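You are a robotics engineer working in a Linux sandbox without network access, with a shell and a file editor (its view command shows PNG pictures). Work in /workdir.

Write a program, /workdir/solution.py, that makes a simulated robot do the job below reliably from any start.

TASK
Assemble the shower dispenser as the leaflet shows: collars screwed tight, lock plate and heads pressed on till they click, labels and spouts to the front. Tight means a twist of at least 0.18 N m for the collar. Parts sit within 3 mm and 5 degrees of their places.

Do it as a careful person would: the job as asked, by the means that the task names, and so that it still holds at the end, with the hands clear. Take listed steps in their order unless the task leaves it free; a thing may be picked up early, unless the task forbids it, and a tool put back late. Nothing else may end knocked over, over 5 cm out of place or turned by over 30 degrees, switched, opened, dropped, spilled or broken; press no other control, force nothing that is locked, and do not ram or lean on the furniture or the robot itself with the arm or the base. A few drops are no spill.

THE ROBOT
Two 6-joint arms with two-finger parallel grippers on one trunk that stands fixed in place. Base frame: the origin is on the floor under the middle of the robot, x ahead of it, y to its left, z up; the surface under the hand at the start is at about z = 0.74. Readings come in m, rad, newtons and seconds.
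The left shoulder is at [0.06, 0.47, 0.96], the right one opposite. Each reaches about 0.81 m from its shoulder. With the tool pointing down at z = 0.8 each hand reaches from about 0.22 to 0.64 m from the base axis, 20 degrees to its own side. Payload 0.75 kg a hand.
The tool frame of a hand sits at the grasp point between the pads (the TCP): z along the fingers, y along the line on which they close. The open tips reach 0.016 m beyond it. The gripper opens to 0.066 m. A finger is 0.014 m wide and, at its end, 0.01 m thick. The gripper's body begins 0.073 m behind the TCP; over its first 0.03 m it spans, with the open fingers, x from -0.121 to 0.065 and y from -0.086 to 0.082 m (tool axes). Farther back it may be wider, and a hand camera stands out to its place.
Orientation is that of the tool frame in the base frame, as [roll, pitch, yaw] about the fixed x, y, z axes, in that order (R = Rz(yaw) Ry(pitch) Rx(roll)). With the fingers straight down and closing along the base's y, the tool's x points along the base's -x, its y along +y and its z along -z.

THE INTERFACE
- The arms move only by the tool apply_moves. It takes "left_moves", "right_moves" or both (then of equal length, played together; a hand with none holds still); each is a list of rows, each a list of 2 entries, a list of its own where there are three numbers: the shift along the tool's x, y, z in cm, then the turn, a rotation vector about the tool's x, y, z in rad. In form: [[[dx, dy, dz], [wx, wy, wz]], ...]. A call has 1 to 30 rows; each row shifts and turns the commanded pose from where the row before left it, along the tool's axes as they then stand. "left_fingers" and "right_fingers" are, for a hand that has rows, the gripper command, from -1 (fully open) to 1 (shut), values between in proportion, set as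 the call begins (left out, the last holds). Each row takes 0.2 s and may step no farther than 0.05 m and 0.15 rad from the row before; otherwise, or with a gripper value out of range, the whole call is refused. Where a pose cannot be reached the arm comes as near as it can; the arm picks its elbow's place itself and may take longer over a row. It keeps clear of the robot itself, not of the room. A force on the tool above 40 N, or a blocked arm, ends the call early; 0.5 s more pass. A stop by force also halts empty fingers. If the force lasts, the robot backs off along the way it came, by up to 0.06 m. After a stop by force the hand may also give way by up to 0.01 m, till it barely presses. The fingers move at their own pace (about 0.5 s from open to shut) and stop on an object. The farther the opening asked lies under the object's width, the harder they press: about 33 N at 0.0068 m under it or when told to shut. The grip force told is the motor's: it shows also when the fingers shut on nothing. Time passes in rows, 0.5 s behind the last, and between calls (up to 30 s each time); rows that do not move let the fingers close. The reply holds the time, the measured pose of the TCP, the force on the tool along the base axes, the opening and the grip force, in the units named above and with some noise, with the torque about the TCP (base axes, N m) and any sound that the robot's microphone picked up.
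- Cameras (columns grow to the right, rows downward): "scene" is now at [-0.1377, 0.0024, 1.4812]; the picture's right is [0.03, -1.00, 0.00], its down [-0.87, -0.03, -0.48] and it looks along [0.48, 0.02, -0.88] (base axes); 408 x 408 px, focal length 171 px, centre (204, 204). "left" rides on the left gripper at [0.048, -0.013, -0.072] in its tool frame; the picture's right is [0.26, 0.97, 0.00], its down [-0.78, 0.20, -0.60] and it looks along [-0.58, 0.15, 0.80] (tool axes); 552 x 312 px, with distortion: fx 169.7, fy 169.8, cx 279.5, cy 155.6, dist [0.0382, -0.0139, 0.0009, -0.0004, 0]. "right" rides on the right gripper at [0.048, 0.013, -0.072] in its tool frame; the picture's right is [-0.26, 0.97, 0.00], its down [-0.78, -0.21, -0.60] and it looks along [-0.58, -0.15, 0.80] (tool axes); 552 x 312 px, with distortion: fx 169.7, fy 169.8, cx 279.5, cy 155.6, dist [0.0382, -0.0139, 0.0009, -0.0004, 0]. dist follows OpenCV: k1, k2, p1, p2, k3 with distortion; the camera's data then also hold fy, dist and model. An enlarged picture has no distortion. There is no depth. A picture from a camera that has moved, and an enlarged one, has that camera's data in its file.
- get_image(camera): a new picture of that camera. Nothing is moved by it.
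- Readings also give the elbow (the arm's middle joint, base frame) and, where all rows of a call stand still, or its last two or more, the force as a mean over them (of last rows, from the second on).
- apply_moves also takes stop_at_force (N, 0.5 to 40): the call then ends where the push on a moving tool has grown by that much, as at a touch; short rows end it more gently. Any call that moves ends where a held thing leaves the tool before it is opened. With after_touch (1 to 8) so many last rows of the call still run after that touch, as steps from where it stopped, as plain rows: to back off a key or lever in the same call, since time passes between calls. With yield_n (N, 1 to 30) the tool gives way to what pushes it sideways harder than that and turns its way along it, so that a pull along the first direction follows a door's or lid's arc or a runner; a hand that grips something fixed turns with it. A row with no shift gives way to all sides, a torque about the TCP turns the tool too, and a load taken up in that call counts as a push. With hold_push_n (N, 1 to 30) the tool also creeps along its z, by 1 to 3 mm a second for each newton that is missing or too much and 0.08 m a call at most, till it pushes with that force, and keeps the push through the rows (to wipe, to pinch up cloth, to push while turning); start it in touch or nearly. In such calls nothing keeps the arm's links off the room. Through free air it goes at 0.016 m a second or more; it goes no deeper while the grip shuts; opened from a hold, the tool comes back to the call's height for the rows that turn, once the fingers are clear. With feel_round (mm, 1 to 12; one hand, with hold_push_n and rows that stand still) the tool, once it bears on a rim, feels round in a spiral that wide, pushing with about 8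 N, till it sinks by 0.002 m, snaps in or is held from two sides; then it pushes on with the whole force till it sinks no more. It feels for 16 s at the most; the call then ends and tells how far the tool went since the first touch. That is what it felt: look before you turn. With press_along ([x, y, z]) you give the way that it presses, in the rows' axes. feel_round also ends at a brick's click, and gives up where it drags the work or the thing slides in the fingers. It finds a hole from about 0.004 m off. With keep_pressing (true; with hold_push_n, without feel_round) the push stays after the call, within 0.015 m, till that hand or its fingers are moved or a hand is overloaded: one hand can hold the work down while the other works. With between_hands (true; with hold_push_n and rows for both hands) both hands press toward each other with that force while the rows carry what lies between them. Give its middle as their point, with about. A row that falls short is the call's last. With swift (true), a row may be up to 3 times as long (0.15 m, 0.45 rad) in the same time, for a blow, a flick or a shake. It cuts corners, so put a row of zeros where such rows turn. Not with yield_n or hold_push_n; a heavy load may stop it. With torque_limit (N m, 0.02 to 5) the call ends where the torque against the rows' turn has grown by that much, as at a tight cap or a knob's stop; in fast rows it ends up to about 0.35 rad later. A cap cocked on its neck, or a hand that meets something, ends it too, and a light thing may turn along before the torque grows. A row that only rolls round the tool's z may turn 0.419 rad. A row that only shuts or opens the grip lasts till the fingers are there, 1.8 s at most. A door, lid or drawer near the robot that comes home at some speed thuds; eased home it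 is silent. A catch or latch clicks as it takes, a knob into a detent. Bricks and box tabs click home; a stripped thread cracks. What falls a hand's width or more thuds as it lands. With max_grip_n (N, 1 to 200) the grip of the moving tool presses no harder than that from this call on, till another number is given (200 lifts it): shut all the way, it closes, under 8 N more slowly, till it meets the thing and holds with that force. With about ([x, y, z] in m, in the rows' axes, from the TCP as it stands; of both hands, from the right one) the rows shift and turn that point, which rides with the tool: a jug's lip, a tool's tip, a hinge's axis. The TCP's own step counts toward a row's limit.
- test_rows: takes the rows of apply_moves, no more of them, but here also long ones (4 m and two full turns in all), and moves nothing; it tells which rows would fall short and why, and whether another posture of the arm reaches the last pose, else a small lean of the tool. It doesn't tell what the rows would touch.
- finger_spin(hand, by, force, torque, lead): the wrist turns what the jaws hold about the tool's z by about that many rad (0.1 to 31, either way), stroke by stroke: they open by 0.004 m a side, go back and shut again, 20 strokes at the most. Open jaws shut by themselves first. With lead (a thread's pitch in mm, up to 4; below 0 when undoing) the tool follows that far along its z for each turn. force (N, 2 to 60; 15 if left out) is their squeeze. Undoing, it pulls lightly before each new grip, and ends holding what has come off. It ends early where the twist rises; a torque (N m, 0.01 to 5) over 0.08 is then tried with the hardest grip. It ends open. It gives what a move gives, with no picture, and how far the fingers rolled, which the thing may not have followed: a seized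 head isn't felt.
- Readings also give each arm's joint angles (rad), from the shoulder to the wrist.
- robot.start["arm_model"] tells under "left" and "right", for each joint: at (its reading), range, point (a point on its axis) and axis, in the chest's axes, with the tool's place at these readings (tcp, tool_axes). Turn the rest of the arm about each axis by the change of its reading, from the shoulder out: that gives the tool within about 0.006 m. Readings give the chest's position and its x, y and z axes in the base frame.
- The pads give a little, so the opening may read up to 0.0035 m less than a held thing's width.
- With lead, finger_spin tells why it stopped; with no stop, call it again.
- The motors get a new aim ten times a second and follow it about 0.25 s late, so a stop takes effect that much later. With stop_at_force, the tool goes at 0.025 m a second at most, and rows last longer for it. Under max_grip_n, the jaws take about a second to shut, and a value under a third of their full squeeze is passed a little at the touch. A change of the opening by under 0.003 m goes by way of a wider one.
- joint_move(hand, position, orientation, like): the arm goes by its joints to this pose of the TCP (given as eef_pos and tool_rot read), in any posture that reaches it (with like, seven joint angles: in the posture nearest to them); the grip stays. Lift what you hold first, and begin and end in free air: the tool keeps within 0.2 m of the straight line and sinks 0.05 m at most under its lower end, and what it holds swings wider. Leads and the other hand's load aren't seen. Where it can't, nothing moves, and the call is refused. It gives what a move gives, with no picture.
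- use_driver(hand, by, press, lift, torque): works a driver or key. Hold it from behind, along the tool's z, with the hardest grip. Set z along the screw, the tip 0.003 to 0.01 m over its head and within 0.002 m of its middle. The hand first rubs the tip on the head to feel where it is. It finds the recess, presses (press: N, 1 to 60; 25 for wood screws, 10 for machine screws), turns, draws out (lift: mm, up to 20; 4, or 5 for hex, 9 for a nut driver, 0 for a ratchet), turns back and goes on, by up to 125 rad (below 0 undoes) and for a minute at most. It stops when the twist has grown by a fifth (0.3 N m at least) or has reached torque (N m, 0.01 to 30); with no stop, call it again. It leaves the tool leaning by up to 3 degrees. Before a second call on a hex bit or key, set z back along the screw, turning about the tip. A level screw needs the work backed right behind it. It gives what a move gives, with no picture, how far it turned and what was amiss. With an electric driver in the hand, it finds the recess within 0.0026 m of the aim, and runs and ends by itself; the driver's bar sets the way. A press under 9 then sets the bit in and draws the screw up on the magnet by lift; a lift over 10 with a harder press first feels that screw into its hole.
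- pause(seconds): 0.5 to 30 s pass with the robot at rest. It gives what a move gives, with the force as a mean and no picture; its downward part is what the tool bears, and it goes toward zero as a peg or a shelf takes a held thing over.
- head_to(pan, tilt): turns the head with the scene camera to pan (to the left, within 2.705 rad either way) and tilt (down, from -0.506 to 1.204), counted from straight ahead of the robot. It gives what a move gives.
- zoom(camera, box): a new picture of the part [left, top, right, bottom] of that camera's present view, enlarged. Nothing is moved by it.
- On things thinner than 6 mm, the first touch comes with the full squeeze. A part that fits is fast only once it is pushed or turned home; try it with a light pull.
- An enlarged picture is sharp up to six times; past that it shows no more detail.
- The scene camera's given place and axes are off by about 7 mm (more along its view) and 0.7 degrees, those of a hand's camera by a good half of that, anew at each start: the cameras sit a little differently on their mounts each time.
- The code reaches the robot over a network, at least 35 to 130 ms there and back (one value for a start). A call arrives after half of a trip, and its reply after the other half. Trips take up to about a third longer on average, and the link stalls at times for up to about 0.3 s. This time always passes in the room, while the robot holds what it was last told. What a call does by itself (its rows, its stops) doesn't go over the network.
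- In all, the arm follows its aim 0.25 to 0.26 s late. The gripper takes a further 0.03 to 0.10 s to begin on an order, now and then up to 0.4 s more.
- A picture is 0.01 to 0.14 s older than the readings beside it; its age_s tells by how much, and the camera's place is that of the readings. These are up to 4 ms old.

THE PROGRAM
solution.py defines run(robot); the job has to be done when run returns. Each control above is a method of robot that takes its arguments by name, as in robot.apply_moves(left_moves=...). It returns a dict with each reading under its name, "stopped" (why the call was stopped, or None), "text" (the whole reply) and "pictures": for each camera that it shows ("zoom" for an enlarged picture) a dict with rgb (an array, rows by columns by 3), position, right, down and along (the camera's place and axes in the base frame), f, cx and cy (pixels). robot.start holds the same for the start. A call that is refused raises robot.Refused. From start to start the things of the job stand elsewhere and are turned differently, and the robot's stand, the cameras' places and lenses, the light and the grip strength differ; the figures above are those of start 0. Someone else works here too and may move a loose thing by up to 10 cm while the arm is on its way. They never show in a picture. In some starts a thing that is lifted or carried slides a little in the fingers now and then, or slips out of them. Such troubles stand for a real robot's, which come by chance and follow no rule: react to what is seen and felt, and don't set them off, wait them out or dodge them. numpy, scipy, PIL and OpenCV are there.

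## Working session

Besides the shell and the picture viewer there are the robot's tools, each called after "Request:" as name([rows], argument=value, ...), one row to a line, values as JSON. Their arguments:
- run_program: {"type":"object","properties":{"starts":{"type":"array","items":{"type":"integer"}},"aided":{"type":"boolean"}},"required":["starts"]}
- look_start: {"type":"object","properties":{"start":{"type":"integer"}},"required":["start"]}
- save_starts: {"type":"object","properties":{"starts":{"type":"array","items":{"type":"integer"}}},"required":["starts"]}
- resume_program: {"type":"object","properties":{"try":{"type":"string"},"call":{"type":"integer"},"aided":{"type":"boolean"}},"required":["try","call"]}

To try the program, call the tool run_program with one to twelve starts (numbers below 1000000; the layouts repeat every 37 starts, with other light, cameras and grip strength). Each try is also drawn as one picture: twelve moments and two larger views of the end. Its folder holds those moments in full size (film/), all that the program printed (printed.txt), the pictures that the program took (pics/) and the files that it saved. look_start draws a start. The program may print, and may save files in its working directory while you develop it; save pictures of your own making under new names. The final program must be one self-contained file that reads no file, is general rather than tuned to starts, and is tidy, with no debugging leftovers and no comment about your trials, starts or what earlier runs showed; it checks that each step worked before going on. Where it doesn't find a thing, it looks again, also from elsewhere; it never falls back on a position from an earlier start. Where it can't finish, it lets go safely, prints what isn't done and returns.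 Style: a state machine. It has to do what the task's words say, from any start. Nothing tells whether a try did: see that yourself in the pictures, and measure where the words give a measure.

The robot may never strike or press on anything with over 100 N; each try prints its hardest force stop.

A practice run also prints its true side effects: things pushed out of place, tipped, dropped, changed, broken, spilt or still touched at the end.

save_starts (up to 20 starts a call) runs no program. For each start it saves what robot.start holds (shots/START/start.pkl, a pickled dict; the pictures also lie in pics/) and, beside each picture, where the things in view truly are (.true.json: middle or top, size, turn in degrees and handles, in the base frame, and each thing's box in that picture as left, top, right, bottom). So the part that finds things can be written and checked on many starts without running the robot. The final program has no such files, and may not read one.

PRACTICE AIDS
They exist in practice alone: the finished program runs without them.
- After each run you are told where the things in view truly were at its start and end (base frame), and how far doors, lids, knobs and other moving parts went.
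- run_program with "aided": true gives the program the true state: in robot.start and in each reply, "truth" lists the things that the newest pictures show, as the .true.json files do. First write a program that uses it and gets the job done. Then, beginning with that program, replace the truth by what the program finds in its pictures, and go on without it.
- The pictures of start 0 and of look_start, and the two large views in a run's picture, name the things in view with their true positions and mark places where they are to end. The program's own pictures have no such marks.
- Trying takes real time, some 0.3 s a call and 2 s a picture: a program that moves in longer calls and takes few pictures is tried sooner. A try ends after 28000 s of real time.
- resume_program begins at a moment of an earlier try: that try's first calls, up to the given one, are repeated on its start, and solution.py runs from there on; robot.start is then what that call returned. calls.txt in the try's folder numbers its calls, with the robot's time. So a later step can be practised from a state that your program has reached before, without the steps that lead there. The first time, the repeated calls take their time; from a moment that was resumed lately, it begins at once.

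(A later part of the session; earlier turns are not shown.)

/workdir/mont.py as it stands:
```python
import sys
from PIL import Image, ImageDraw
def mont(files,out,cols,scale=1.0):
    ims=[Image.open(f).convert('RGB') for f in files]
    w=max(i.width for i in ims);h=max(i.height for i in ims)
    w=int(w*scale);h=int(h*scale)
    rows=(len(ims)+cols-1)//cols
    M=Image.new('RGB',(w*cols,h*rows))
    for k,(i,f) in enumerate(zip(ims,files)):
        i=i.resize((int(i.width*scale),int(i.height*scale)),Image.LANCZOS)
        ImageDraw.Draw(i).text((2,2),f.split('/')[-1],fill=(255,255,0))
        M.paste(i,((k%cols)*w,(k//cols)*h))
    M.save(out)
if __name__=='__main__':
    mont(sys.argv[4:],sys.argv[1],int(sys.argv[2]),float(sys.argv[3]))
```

View /workdir/v/c.png

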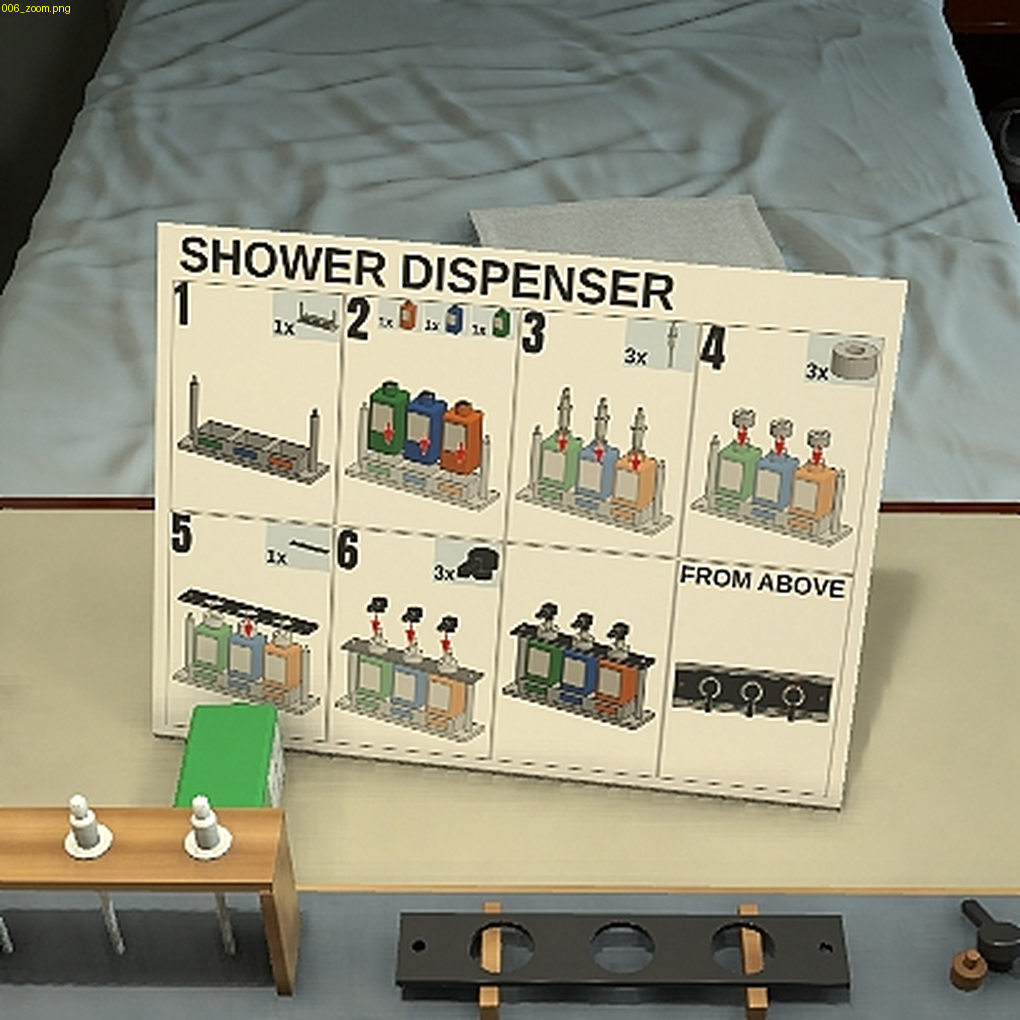

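View /workdir/v/a.png

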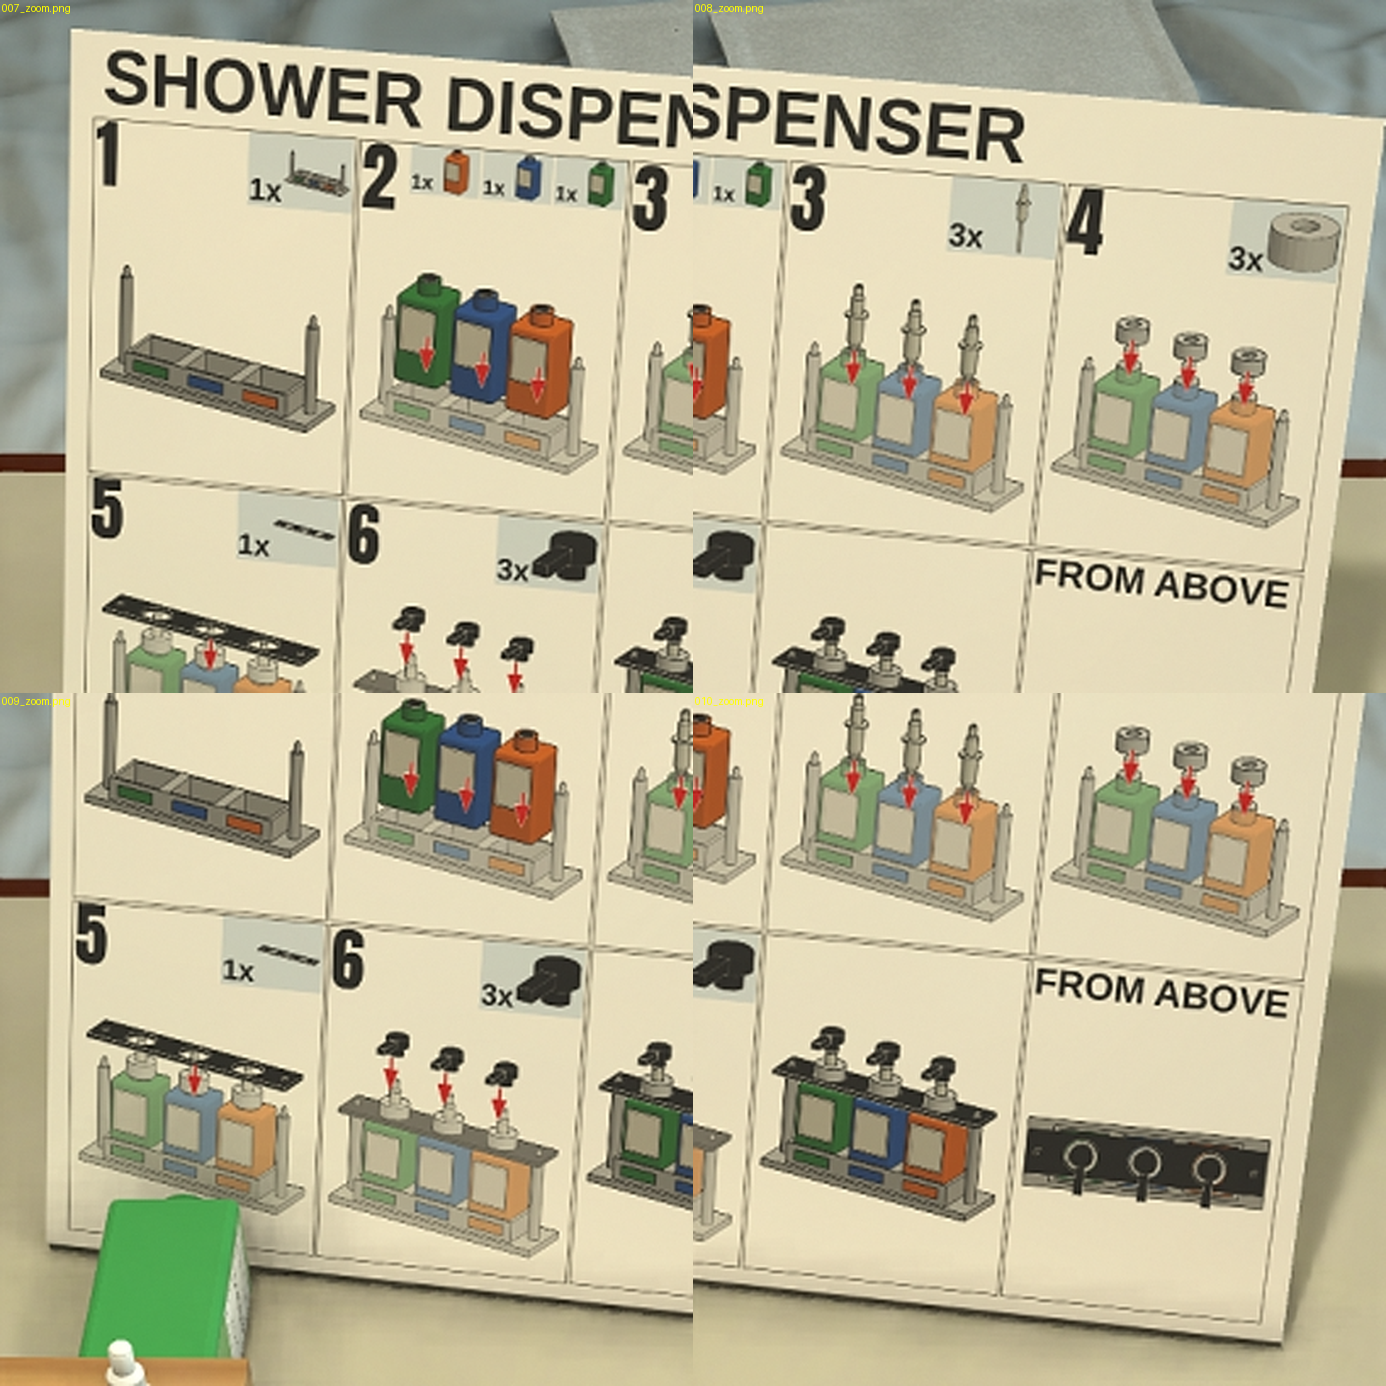

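View /workdir/v/b.png

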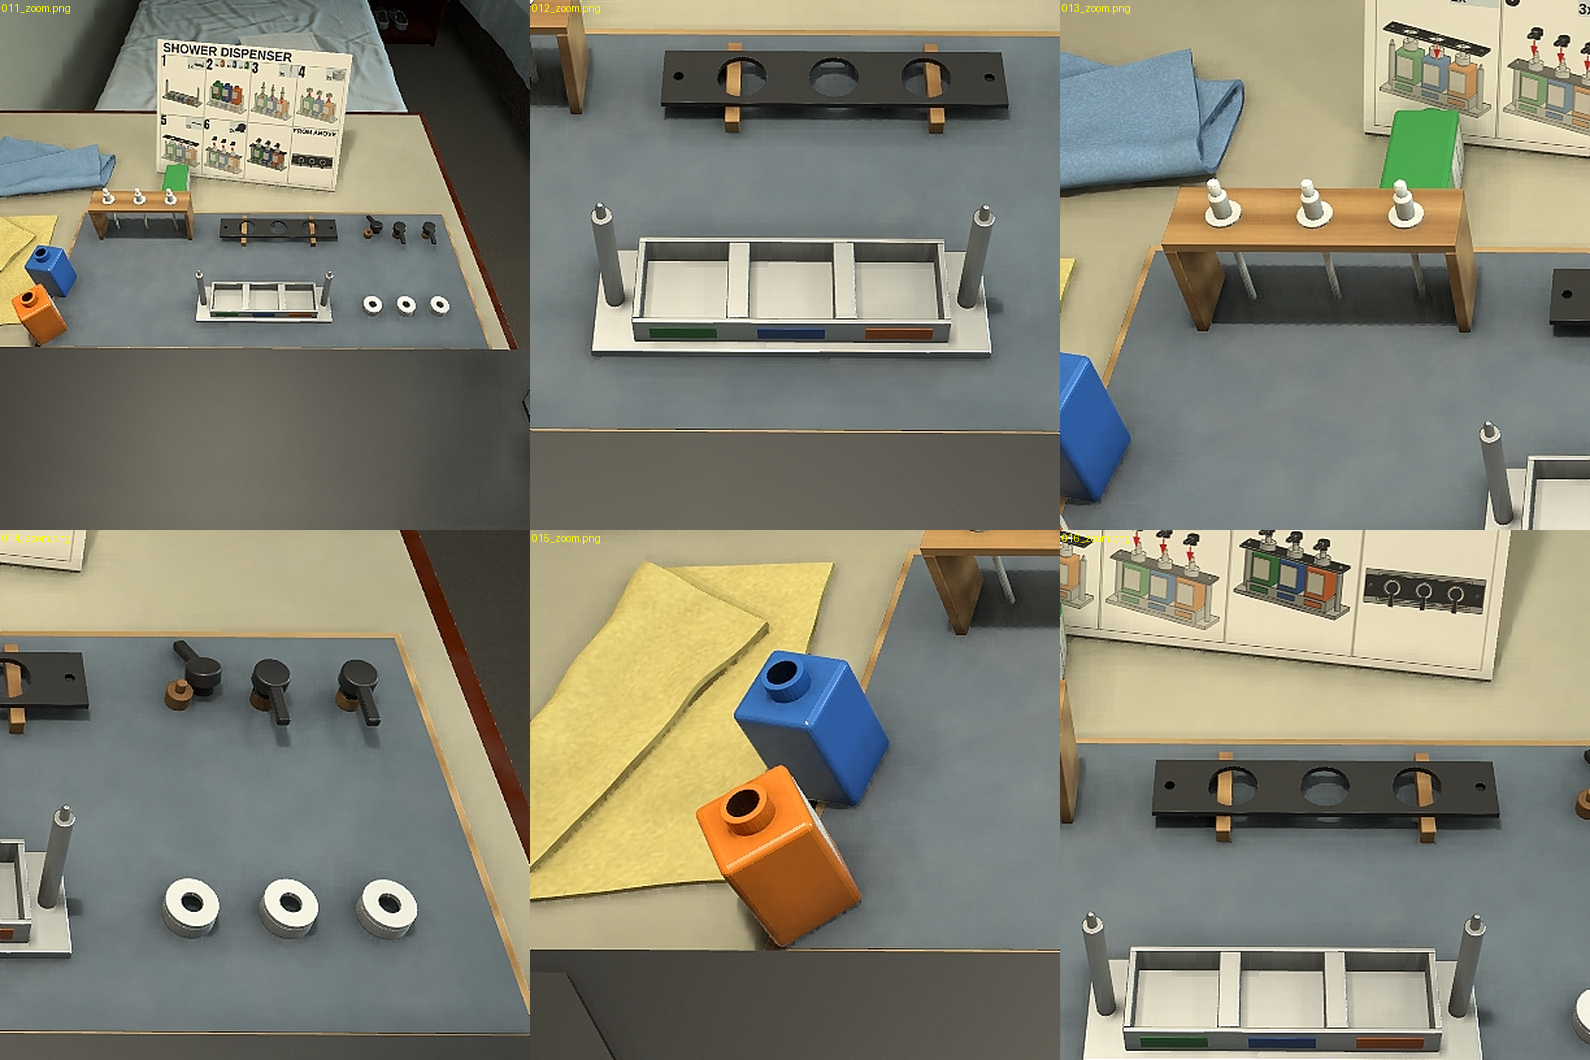

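```bash
cd /workdir; cat > solution.py <<'E'
import numpy as np, json, pickle, time
from scipy.spatial.transform import Rotation as Rot
from PIL import Image

def pose(r,h):
    return np.array(r[h+'_eef_pos']), Rot.from_euler('xyz', r[h+'_tool_rot'])

def rows(p0,R0,p1,R1,step=0.04,ang=0.12):
    rv=(R0.inv()*R1).as_rotvec()
    n=int(max(1,np.ceil(np.linalg.norm(p1-p0)/step),np.ceil(np.linalg.norm(rv)/ang)))
    out=[];R=R0
    for i in range(n):
        d=R.inv().apply((p1-p0)/n)*100
        out.append([list(map(float,d)),list(map(float,rv/n))])
        R=R*Rot.from_rotvec(rv/n)
    return out
down=Rot.from_euler('xyz',[np.pi,0,np.pi])
def ori(yaw,tilt=0):
    return Rot.from_euler('z',yaw,degrees=True)*down*Rot.from_euler('y',tilt,degrees=True)
LOG=[]
def run(robot):
    r=robot.start
    cmd={h:pose(r,h) for h in('left','right')}
    def go(h,p,R,**k):
        p=np.array(p,float)
        t=time.time()
        r=robot.apply_moves(**{h+'_moves':rows(*cmd[h],p,R)},**k)
        cmd[h]=(p,R)
        q,Q=pose(r,h)
        print('go',h,p,'err',np.round((q-p)*1000,1),np.round((Q*R.inv()).as_rotvec(degrees=True),2),r['stopped'],round(time.time()-t,2))
        return r
    def pic(c):
        t=time.time()
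        r=robot.get_image(camera=c); LOG.append(r); print('pic',round(time.time()-t,2), list(r.keys()))
        return r['pictures'][c]
    def zoom(c,pc,P,w,h=None):
        d=np.array(P)-pc['position']
        u,v=pc['cx']+pc['f']*d@pc['right']/(d@pc['along']), pc['cy']+pc['f']*d@pc['down']/(d@pc['along'])
        h=h or w
        t=time.time()
        try:
            z=robot.zoom(camera=c,box=[int(u-w),int(v-h),int(u+w),int(v+h)]); LOG.append(z)
            print(z['text'], z['pictures']['zoom']['rgb'].shape,round(time.time()-t,2))
        except robot.Refused as e: print('refused',e)
    go('left',[0.3,0.62,1.08],down)
    go('right',[0.30,-0.01,0.93],down)
    pc=pic('right')
    zoom('right',pc,[0.295,-0.01,0.78],150,85)
    zoom('right',pc,[0.295,-0.01,0.78],100,100)
    zoom('right',pc,[0.30,-0.01,0.93],100,100)
    sc=pic('scene')
    zoom('scene',sc,[0.3,-0.01,1.0],50)
    go('right',[0.30,-0.1,0.98],ori(90))
    sc=pic('scene')
    zoom('scene',sc,[0.3,-0.1,1.05],50)
    pc=pic('right')
    go('right',[0.30,-0.265,0.82],ori(0))
    pc=pic('right')
    zoom('right',pc,[0.29,-0.265,0.76],50)
    zoom('right',pc,[0.46,-0.265,0.77],50)
    go('right',[0.42,-0.27,0.82],ori(0),right_fingers=1)
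    pc=pic('right')
    zoom('right',pc,[0.46,-0.265,0.77],70)
    zoom('right',pc,[0.42,-0.27,0.82],70)
    go('left',[0.42,0.23,0.92],ori(0))
    pc=pic('left')
    zoom('left',pc,[0.465,0.23,0.85],60)
    zoom('left',pc,[0.465,0.23,0.78],60)
    go('left',[0.33,0.37,0.92],ori(0))
    pc=pic('left')
    zoom('left',pc,[0.334,0.373,0.84],60)
    pickle.dump(LOG,open('log.pkl','wb'))
E
```

```text
(no output)
```

Request:
run_program(starts=[0], aided=true)

```text
start 0: the program ran to its end; ended at 20 s after 27 calls; force stops 0; side effects: none; picture: runs/005_start0/film.png
truly, at the start (base frame, m): shampoo bottle middle [0.586, 0.184, 0.765], turned -156.0 degrees; pump middle [0.465, 0.29, 0.816], turned -90.0 degrees; conditioner bottle middle [0.334, 0.373, 0.803], turned 80.0 degrees; pump middle [0.465, 0.23, 0.816], turned -90.0 degrees; body wash bottle middle [0.249, 0.365, 0.803], turned 38.0 degrees; pump middle [0.465, 0.17, 0.816], turned -90.0 degrees; collar middle [0.29, -0.205, 0.758], turned -90.0 degrees; pump head middle [0.478, -0.24, 0.758], turned 104.0 degrees; collar middle [0.29, -0.265, 0.758], turned -90.0 degrees; pump head middle [0.441, -0.285, 0.772], turned -90.0 degrees; collar middle [0.29, -0.325, 0.758], turned -90.0 degrees; pump head middle [0.441, -0.345, 0.772], turned -90.0 degrees; lock plate middle [0.46, -0.04, 0.766], turned -90.0 degrees; dispenser bracket middle [0.295, -0.01, 0.806], turned -90.0 degrees; dispenser parts board middle [0.365, -0.01, 0.792], turned -90.0 degrees; leaflet middle [0.708, 0.022, 0.873], turned -98.0 degrees
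truly, at the end (base frame, m): shampoo bottle middle [0.586, 0.184, 0.765], turned -156.0 degrees; pump middle [0.465, 0.29, 0.816], turned -90.0 degrees; conditioner bottle middle [0.334, 0.373, 0.803], turned 80.0 degrees; body wash bottle middle [0.249, 0.365, 0.803], turned 38.0 degrees; collar middle [0.29, -0.205, 0.758], turned -90.0 degrees; pump head middle [0.478, -0.24, 0.758], turned 104.0 degrees; collar middle [0.29, -0.265, 0.758], turned -90.0 degrees; pump head middle [0.441, -0.285, 0.772], turned -90.0 degrees; collar middle [0.29, -0.325, 0.758], turned -90.0 degrees; pump head middle [0.441, -0.345, 0.772], turned -90.0 degrees; lock plate middle [0.46, -0.04, 0.766], turned -90.0 degrees; yellow cloth middle [0.369, 0.515, 0.746]; dispenser parts board middle [0.365, -0.01, 0.792], turned -90.0 degrees; dispenser bracket middle [0.295, -0.01, 0.806], turned -90.0 degrees; blue towel middle [0.643, 0.517, 0.75]; leaflet middle [0.708, 0.022, 0.873], turned -98.0 degrees
go left [0.3  0.62 1.08] err [-2.7 -1.2 -5.5] [-1.29  0.69 -0.08] None 3.39
go right [ 0.3  -0.01  0.93] err [0.4 0.6 1.1] [-0.21 -0.11  0.09] None 1.57
pic 1.54 ['stopped', 'text', 'taken', 'truth', 'pictures']
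refused -9 is not a number from 0 to 312
refused -24 is not a number from 0 to 312
1.59 times; it has an f, cx and cy of its own (315, 552, 3) 1.22
pic 0.82 ['stopped', 'text', 'taken', 'truth', 'pictures']
4.08 times; it has an f, cx and cy of its own (408, 408, 3) 0.73
go right [ 0.3  -0.1   0.98] err [ 1.1  4.  -6. ] [-0.8   0.21 -0.07] None 3.67
pic 1.11 ['stopped', 'text', 'taken', 'truth', 'pictures']
4.08 times; it has an f, cx and cy of its own (408, 408, 3) 0.76
pic 0.91 ['stopped', 'text', 'taken', 'truth', 'pictures']
go right [ 0.3   -0.265  0.82 ] err [1.5 2.6 4.6] [ 0.26 -0.51  0.38] None 2.68
pic 1.28 ['stopped', 'text', 'taken', 'truth', 'pictures']
3.19 times; it has an f, cx and cy of its own (315, 552, 3) 0.78
3.20 times; it has an f, cx and cy of its own (315, 552, 3) 0.68
go right [ 0.42 -0.27  0.82] err [-1.6  0.   2.4] [ 0.38 -0.29 -0.32] None 1.21
pic 1.44 ['stopped', 'text', 'taken', 'truth', 'pictures']
2.26 times; it has an f, cx and cy of its own (315, 552, 3) 0.82
2.26 times; it has an f, cx and cy of its own (315, 552, 3) 0.73
go left [0.42 0.23 0.92] err [-3.7 -1.  -0.5] [-0.49  0.63 -0.32] None 2.48
pic 1.25 ['stopped', 'text', 'taken', 'truth', 'pictures']
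2.63 times; it has an f, cx and cy of its own (315, 552, 3) 0.89
2.64 times; it has an f, cx and cy of its own (315, 552, 3) 0.72
go left [0.33 0.37 0.92] err [ 0.6 -4.5 -1.5] [-0.61  0.52 -0.09] None 1.37
pic 1.2 ['stopped', 'text', 'taken', 'truth', 'pictures']
2.65 times; it has an f, cx and cy of its own (315, 552, 3) 0.96
```

```bash
cd /workdir; P=runs/005_start0/pics; ls $P/*.png runs/005_start0; python3 mont.py v/a.png 3 1.0 $(ls $P/*_right.png $P/*_left.png $P/*zoom.png | grep -v 000_ | sort)
```

```text
runs/005_start0/pics/000_left.png
runs/005_start0/pics/000_right.png
runs/005_start0/pics/000_scene.png
runs/005_start0/pics/004_right.png
runs/005_start0/pics/005_zoom.png
runs/005_start0/pics/006_scene.png
runs/005_start0/pics/007_zoom.png
runs/005_start0/pics/009_scene.png
runs/005_start0/pics/010_zoom.png
runs/005_start0/pics/011_right.png
runs/005_start0/pics/013_right.png
runs/005_start0/pics/014_zoom.png
runs/005_start0/pics/015_zoom.png
runs/005_start0/pics/018_right.png
runs/005_start0/pics/019_zoom.png
runs/005_start0/pics/020_zoom.png
runs/005_start0/pics/022_left.png
runs/005_start0/pics/023_zoom.png
runs/005_start0/pics/024_zoom.png
runs/005_start0/pics/026_left.png
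runs/005_start0/pics/027_zoom.png

runs/005_start0:
calls.txt
film
film.png
log.pkl
pics
printed.txt
solution.py
```

View /workdir/v/a.png

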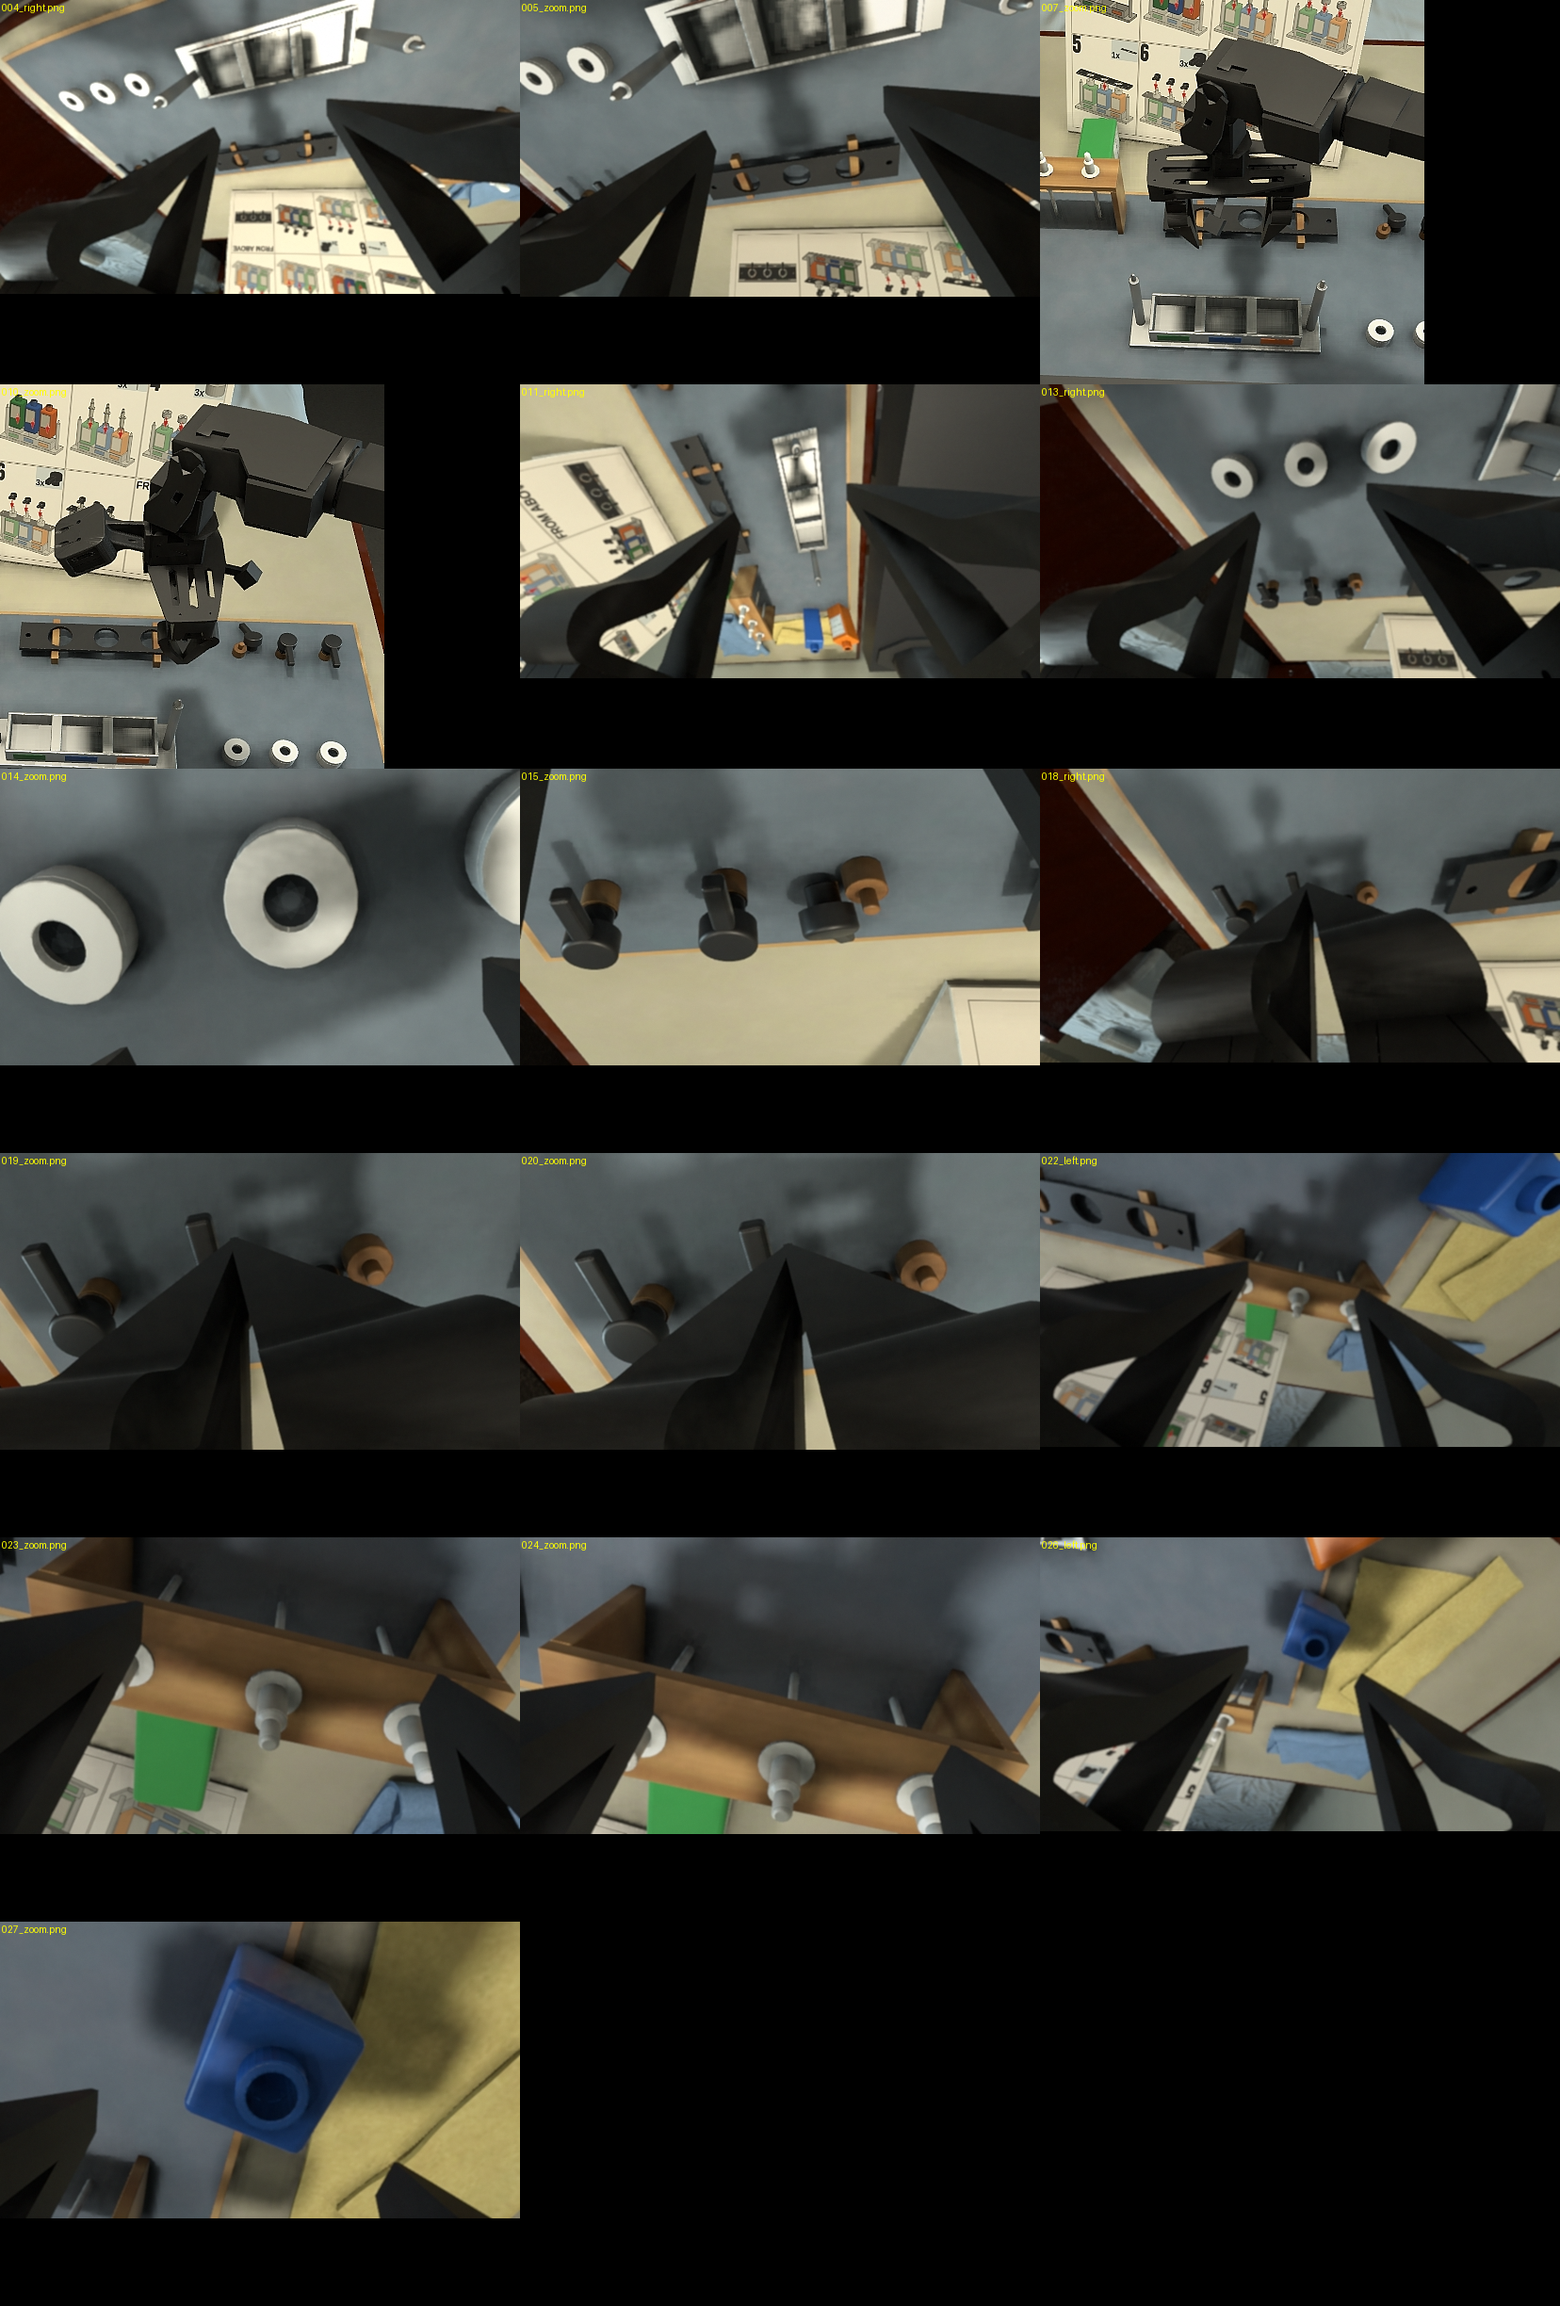

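```bash
cd /workdir; cat > solution.py <<'E'
import numpy as np, json, pickle, time
from scipy.spatial.transform import Rotation as Rot

def pose(r,h):
    return np.array(r[h+'_eef_pos']), Rot.from_euler('xyz', r[h+'_tool_rot'])

def rows(p0,R0,p1,R1,step=0.04,ang=0.12):
    rv=(R0.inv()*R1).as_rotvec()
    n=int(max(1,np.ceil(np.linalg.norm(p1-p0)/step),np.ceil(np.linalg.norm(rv)/ang)))
    out=[];R=R0
    for i in range(n):
        d=R.inv().apply((p1-p0)/n)*100
        out.append([list(map(float,d)),list(map(float,rv/n))])
        R=R*Rot.from_rotvec(rv/n)
    return out
down=Rot.from_euler('xyz',[np.pi,0,np.pi])
def ori(yaw,tilt=0):
    return Rot.from_euler('z',yaw,degrees=True)*down*Rot.from_euler('y',tilt,degrees=True)
LOG=[]
def run(robot):
    r=robot.start
    B=np.array([t for t in r['truth'] if t['name']=='dispenser bracket'][0]['centre'])*[1,1,0]
    cmd={h:pose(r,h) for h in('left','right')}
    st={'r':r,'n':0}
    def go(h,p,R,**k):
        p=np.array(p,float)
        r=robot.apply_moves(**{h+'_moves':rows(*cmd[h],p,R)+[[[0,0,0],[0,0,0]]]*2},**k)
        cmd[h]=(p,R)
        q,Q=pose(r,h)
        print('go',h,p,'err',np.round((q-p)*1000,1),np.round((Q*R.inv()).as_rotvec(degrees=True),2),r['stopped'])
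        st['r']=r; st['n']+=1
        return r
    def pic(c):
        r=robot.get_image(camera=c); LOG.append(dict(cam=c,pic=r['pictures'][c],read=st['r'],group=(c,st['n']),kind='full',truth=r['truth']))
        return r['pictures'][c]
    def zoom(c,pc,P,k):
        d=np.array(P)+B-pc['position']
        u,v=pc['cx']+pc['f']*d@pc['right']/(d@pc['along']), pc['cy']+pc['f']*d@pc['down']/(d@pc['along'])
        H,W=pc['rgb'].shape[:2]
        w,h=W/k/2,H/k/2
        u=np.clip(u,w,W-w);v=np.clip(v,h,H-h)
        z=robot.zoom(camera=c,box=[int(u-w),int(v-h),int(u+w),int(v+h)])
        LOG.append(dict(cam=c,pic=z['pictures']['zoom'],read=st['r'],group=(c,st['n']),kind='zoom',truth=z.get('truth')))
    go('left',[0.3,0.62,1.08],down)
    go('right',[0.3,-0.62,1.08],down)
    robot.head_to(pan=0,tilt=0.9)
    sc=pic('scene')
    zoom('scene',sc,[0.07,0,0.76],2)
    for P in [[0.05,0,0.78],[0.14,0.25,0.78],[0.08,-0.26,0.76],[-0.02,0.27,0.78]]:
        zoom('scene',sc,P,6)
    def view(h,p,R,targets,**k):
        go(h,B+p,R,**k)
        pc=pic(h)
        for P,kk in targets: zoom(h,pc,P,kk)
    view('right',[0.02,0,0.96],ori(0),[([0,0,0.78],1.8)])
    view('right',[-0.04,0,0.90],ori(0),[([0,0,0.78],1.5),([0,0.11,0.85],5),([0,-0.11,0.85],5)])
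    view('right',[-0.02,-0.12,0.90],ori(45),[([0,0,0.78],2),([0,-0.11,0.85],4)])
    view('right',[-0.02,-0.16,0.89],ori(90),[([0,0,0.78],2.5),([0,-0.11,0.85],4)])
    view('right',[0.13,-0.03,0.88],ori(0),[([0.165,-0.03,0.77],1.6)])
    view('right',[0.13,-0.13,0.82],ori(0),[([0.165,-0.13,0.77],3)])
    view('right',[0.12,-0.275,0.82],ori(0),[([0.15,-0.275,0.77],4),([0.15,-0.215,0.77],4)])
    view('right',[0.15,-0.36,0.81],ori(90),[([0.15,-0.335,0.77],4)])
    view('right',[-0.04,-0.255,0.80],ori(0),[([-0.005,-0.255,0.76],4)])
    go('right',B+[-0.04,-0.255,1.0],ori(0))
    go('right',[0.3,-0.62,1.08],down)
    view('left',[0.14,0.24,0.95],ori(0),[([0.17,0.24,0.82],2)])
    view('left',[0.15,0.24,0.90],ori(0),[([0.17,0.24,0.86],4)])
    view('left',[0.17,0.30,0.91],ori(-90),[([0.17,0.24,0.84],2)])
    view('left',[0.02,0.3,0.92],ori(0),[([0.17,0.24,0.80],3),([0.04,0.38,0.84],3)])
    view('left',[0.02,0,0.96],ori(0),[([0,0,0.78],1.8)])
    view('left',[-0.02,0.12,0.90],ori(-45),[([0,0,0.78],2)])
    view('left',[-0.02,0.16,0.89],ori(-90),[([0,0,0.78],2.5)])
    pickle.dump(dict(B=B,log=LOG,start=robot.start),open('log.pkl','wb'))
E
```

```text
(no output)
```

Request:
run_program(starts=[0,20], aided=true)

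```text
start 0: the program ran to its end; ended at 62 s after 65 calls; force stops 0; side effects: none; picture: runs/006_start0/film.png
truly, at the start (base frame, m): shampoo bottle middle [0.586, 0.184, 0.765], turned -156.0 degrees; pump middle [0.465, 0.29, 0.816], turned -90.0 degrees; conditioner bottle middle [0.334, 0.373, 0.803], turned 80.0 degrees; pump middle [0.465, 0.23, 0.816], turned -90.0 degrees; body wash bottle middle [0.249, 0.365, 0.803], turned 38.0 degrees; pump middle [0.465, 0.17, 0.816], turned -90.0 degrees; collar middle [0.29, -0.205, 0.758], turned -90.0 degrees; pump head middle [0.478, -0.24, 0.758], turned 104.0 degrees; collar middle [0.29, -0.265, 0.758], turned -90.0 degrees; pump head middle [0.441, -0.285, 0.772], turned -90.0 degrees; collar middle [0.29, -0.325, 0.758], turned -90.0 degrees; pump head middle [0.441, -0.345, 0.772], turned -90.0 degrees; lock plate middle [0.46, -0.04, 0.766], turned -90.0 degrees; dispenser bracket middle [0.295, -0.01, 0.806], turned -90.0 degrees; dispenser parts board middle [0.365, -0.01, 0.792], turned -90.0 degrees; leaflet middle [0.708, 0.022, 0.873], turned -98.0 degrees
truly, at the end (base frame, m): shampoo bottle middle [0.586, 0.184, 0.765], turned -156.0 degrees; pump middle [0.465, 0.29, 0.816], turned -90.0 degrees; conditioner bottle middle [0.334, 0.373, 0.803], turned 80.0 degrees; pump middle [0.465, 0.23, 0.816], turned -90.0 degrees; body wash bottle middle [0.249, 0.365, 0.803], turned 38.0 degrees; pump middle [0.465, 0.17, 0.816], turned -90.0 degrees; collar middle [0.29, -0.205, 0.758], turned -90.0 degrees; pump head middle [0.478, -0.24, 0.758], turned 104.0 degrees; collar middle [0.29, -0.265, 0.758], turned -90.0 degrees; pump head middle [0.441, -0.285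, 0.772], turned -90.0 degrees; collar middle [0.29, -0.325, 0.758], turned -90.0 degrees; pump head middle [0.441, -0.345, 0.772], turned -90.0 degrees; lock plate middle [0.46, -0.04, 0.766], turned -90.0 degrees; dispenser bracket middle [0.295, -0.01, 0.806], turned -90.0 degrees; dispenser parts board middle [0.365, -0.01, 0.792], turned -90.0 degrees; yellow cloth middle [0.369, 0.515, 0.746]
go left [0.3  0.62 1.08] err [-1.9 -1.2 -5.4] [-1.29  0.69 -0.2 ] None
go right [ 0.3  -0.62  1.08] err [-3.1  2.4 -3.7] [ 0.89 -0.17 -0.2 ] None
go right [ 0.315 -0.01   0.96 ] err [-1.4 -0.1  0.8] [-0.21 -0.29  0.09] None
go right [ 0.255 -0.01   0.9  ] err [  0.3  -1.8 -10.6] [-1.52  0.06  0.09] None
go right [ 0.275 -0.13   0.9  ] err [-0.5 -0.7 -6. ] [-1.12  0.02 -0.33] None
go right [ 0.275 -0.17   0.89 ] err [ 0.9  0.4 -3.9] [-0.52  0.21 -0.18] None
go right [ 0.425 -0.04   0.88 ] err [-0.9  0.   1.3] [-0.26 -0.12  0.21] None
go right [ 0.425 -0.14   0.82 ] err [-0.9 -0.7 -8.9] [-1.    0.92 -0.43] None
go right [ 0.415 -0.285  0.82 ] err [-0.3  2.9 -3.5] [-0.49  0.8  -0.32] None
go right [ 0.445 -0.37   0.81 ] err [-1.2  2.6  1.2] [ 0.29  0.21 -0.18] None
go right [ 0.255 -0.265  0.8  ] err [ 1.8 -0.1  0.9] [-0.21  0.11 -0.21] None
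go right [ 0.255 -0.265  1.   ] err [-4.  -1.1 -4.1] [-0.49  0.29 -0.09] None
go right [ 0.3  -0.62  1.08] err [-3.4  2.2 -3.6] [ 1.07 -0.   -0.21] None
go left [0.435 0.23  0.95 ] err [-2.7 -2.1  0.3] [-0.61  0.29 -0.38] None
go left [0.445 0.23  0.9  ] err [-0.4 -4.6  5.9] [-0.89 -0.17 -0.09] None
go left [0.465 0.29  0.91 ] err [-0.9 -3.1 -7. ] [-0.23  1.12 -0.11] None
go left [0.315 0.29  0.92 ] err [ 0.9 -0.7 -0.6] [-0.32  0.69 -0.32] None
go left [ 0.315 -0.01   0.96 ] err [-0.3  0.2  1.4] [-0.21  0.23 -0.38] None
go left [0.275 0.11  0.9  ] err [ 0.2 -1.1 -5.5] [ 0.47  0.34 -0.3 ] None
go left [0.275 0.15  0.89 ] err [-0.6 -1.4 -3.2] [ 0.4   0.32 -0.1 ] None

start 20: the program ran to its end; ended at 66 s after 65 calls; force stops 0; side effects: none; picture: runs/006_start20/film.png
truly, at the start (base frame, m): shampoo bottle middle [0.347, 0.404, 0.803], turned -23.0 degrees; pump middle [0.565, 0.39, 0.816], turned -90.0 degrees; conditioner bottle middle [0.465, 0.386, 0.803], turned 126.0 degrees; pump middle [0.565, 0.33, 0.816], turned -90.0 degrees; body wash bottle middle [0.554, 0.464, 0.803], turned 101.0 degrees; pump middle [0.565, 0.27, 0.816], turned -90.0 degrees; collar middle [0.39, -0.105, 0.758], turned -90.0 degrees; pump head middle [0.541, -0.125, 0.772], turned -90.0 degrees; collar middle [0.39, -0.165, 0.758], turned -90.0 degrees; pump head middle [0.541, -0.185, 0.772], turned -90.0 degrees; collar middle [0.383, -0.218, 0.758], turned -74.0 degrees; pump head middle [0.541, -0.245, 0.772], turned -90.0 degrees; lock plate middle [0.56, 0.06, 0.766], turned -90.0 degrees; dispenser bracket middle [0.395, 0.09, 0.806], turned -90.0 degrees; dispenser parts board middle [0.465, 0.09, 0.792], turned -90.0 degrees
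truly, at the end (base frame, m): shampoo bottle middle [0.347, 0.404, 0.803], turned -23.0 degrees; pump middle [0.565, 0.39, 0.816], turned -90.0 degrees; conditioner bottle middle [0.465, 0.386, 0.803], turned 126.0 degrees; pump middle [0.565, 0.33, 0.816], turned -90.0 degrees; body wash bottle middle [0.554, 0.464, 0.803], turned 101.0 degrees; pump middle [0.565, 0.27, 0.816], turned -90.0 degrees; collar middle [0.39, -0.105, 0.758], turned -90.0 degrees; pump head middle [0.541, -0.125, 0.772], turned -90.0 degrees; collar middle [0.39, -0.165, 0.758], turned -90.0 degrees; pump head middle [0.541, -0.185, 0.772], turned -90.0 degrees; collar middle [0.383, -0.218, 0.758], turned -74.0 degrees; pump head middle [0.541, -0.245, 0.772], turned -90.0 degrees; lock plate middle [0.56, 0.06, 0.766], turned -90.0 degrees; dispenser bracket middle [0.395, 0.09, 0.806], turned -90.0 degrees; dispenser parts board middle [0.465, 0.09, 0.792], turned -90.0 degrees; yellow cloth middle [0.469, 0.615, 0.746]
go left [0.3  0.62 1.08] err [ 1.4 -2.6 -1.8] [-0.89  0.   -0.09] None
go right [ 0.3  -0.62  1.08] err [-0.8 -0.4 -7. ] [ 1.29 -0.12 -0.2 ] None
go right [0.415 0.09  0.96 ] err [ -19.2 -107.1   22.9] [0.21 0.   0.09] None
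go right [0.355 0.09  0.9  ] err [ -16.5 -105.4    6.5] [-1.18  0.69  0.1 ] None
go right [ 0.375 -0.03   0.9  ] err [ -15.2 -104.9   14.1] [-0.5   0.79  0.12] None
go right [ 0.375 -0.07   0.89 ] err [ -18.4 -105.3   14.6] [-0.4   0.72  0.1 ] None
go right [0.525 0.06  0.88 ] err [ -40.1 -121.9   25. ] [ 0.35 -0.19 13.21] None
go right [ 0.525 -0.04   0.82 ] err [ -18.4 -123.9    8.4] [-0.36  1.4  12.58] None
go right [ 0.515 -0.185  0.82 ] err [  11.9 -125.1    9.9] [ 0.33  1.48 12.57] None
go right [ 0.545 -0.27   0.81 ] err [  30.8 -107.6   18.5] [ 0.9   0.19 12.59] None
go right [ 0.355 -0.165  0.8  ] err [  13.  -156.7   17. ] [ 0.73  0.49 12.98] None
go right [ 0.355 -0.165  1.   ] err [  13.3 -157.1   12.6] [ 0.8   0.9  13.09] None
go right [ 0.3  -0.62  1.08] err [ 115.1 -160.3    7.1] [ 1.75 -0.33 12.7 ] None
go left [0.535 0.33  0.95 ] err [ 0.1 -1.1 -1.1] [-0.38  0.29 -0.32] None
go left [0.545 0.33  0.9  ] err [ 1.9 -3.   3.7] [-0.49 -0.17 -0.09] None
go left [0.565 0.39  0.91 ] err [-1.8 -0.7 -1.1] [-0.23  0.49  0.3 ] None
go left [0.415 0.39  0.92 ] err [ 0.5 -1.5 -4.1] [-0.09  0.57 -0.09] None
go left [0.415 0.09  0.96 ] err [-0.6  0.1  0.3] [ 0.09 -0.   -0.32] None
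go left [0.375 0.21  0.9  ] err [-1.4 -1.5 -5.5] [ 0.75  0.71 -0.13] None
go left [0.375 0.25  0.89 ] err [-0.9 -1.  -4.6] [0.29 0.49 0.18] None
```

```bash
cd /workdir; python3 - <<'E'
import pickle, numpy as np
from PIL import Image
d=pickle.load(open('runs/006_start0/log.pkl','rb'))
fs=[]
for i,l in enumerate(d['log']):
    print(i,l['group'],l['kind'],l['pic']['f'],end=' | ')
    if l['kind']=='zoom' and l['cam']!='scene':
        Image.fromarray(l['pic']['rgb']).save(f'v/t{i}.png'); fs.append(f'v/t{i}.png')
from mont import mont
mont(fs,'v/a.png',3,1.0)
E
```

```text
0 ('scene', 2) full 170.9 | 1 ('scene', 2) zoom 341.7 | 2 ('scene', 2) zoom 1025.2 | 3 ('scene', 2) zoom 1025.2 | 4 ('scene', 2) zoom 1025.2 | 5 ('scene', 2) zoom 1025.2 | 6 ('right', 3) full 169.7 | 7 ('right', 3) zoom 311.6 | 8 ('right', 4) full 169.7 | 9 ('right', 4) zoom 260.0 | 10 ('right', 4) zoom 873.5 | 11 ('right', 4) zoom 852.9 | 12 ('right', 5) full 169.7 | 13 ('right', 5) zoom 345.6 | 14 ('right', 5) zoom 682.5 | 15 ('right', 6) full 169.7 | 16 ('right', 6) zoom 429.6 | 17 ('right', 6) zoom 682.5 | 18 ('right', 7) full 169.7 | 19 ('right', 7) zoom 277.3 | 20 ('right', 8) full 169.7 | 21 ('right', 8) zoom 514.0 | 22 ('right', 9) full 169.7 | 23 ('right', 9) zoom 682.5 | 24 ('right', 9) zoom 686.7 | 25 ('right', 10) full 169.7 | 26 ('right', 10) zoom 682.5 | 27 ('right', 11) full 169.7 | 28 ('right', 11) zoom 682.5 | 29 ('left', 14) full 169.7 | 30 ('left', 14) zoom 345.9 | 31 ('left', 15) full 169.7 | 32 ('left', 15) zoom 682.5 | 33 ('left', 16) full 169.7 | 34 ('left', 16) zoom 345.0 | 35 ('left', 17) full 169.7 | 36 ('left', 17) zoom 516.8 | 37 ('left', 17) zoom 515.7 | 38 ('left', 18) full 169.7 | 39 ('left', 18) zoom 311.6 | 40 ('left', 19) full 169.7 | 41 ('left', 19) zoom 346.2 | 42 ('left',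 20) full 169.7 | 43 ('left', 20) zoom 429.6 | 
```

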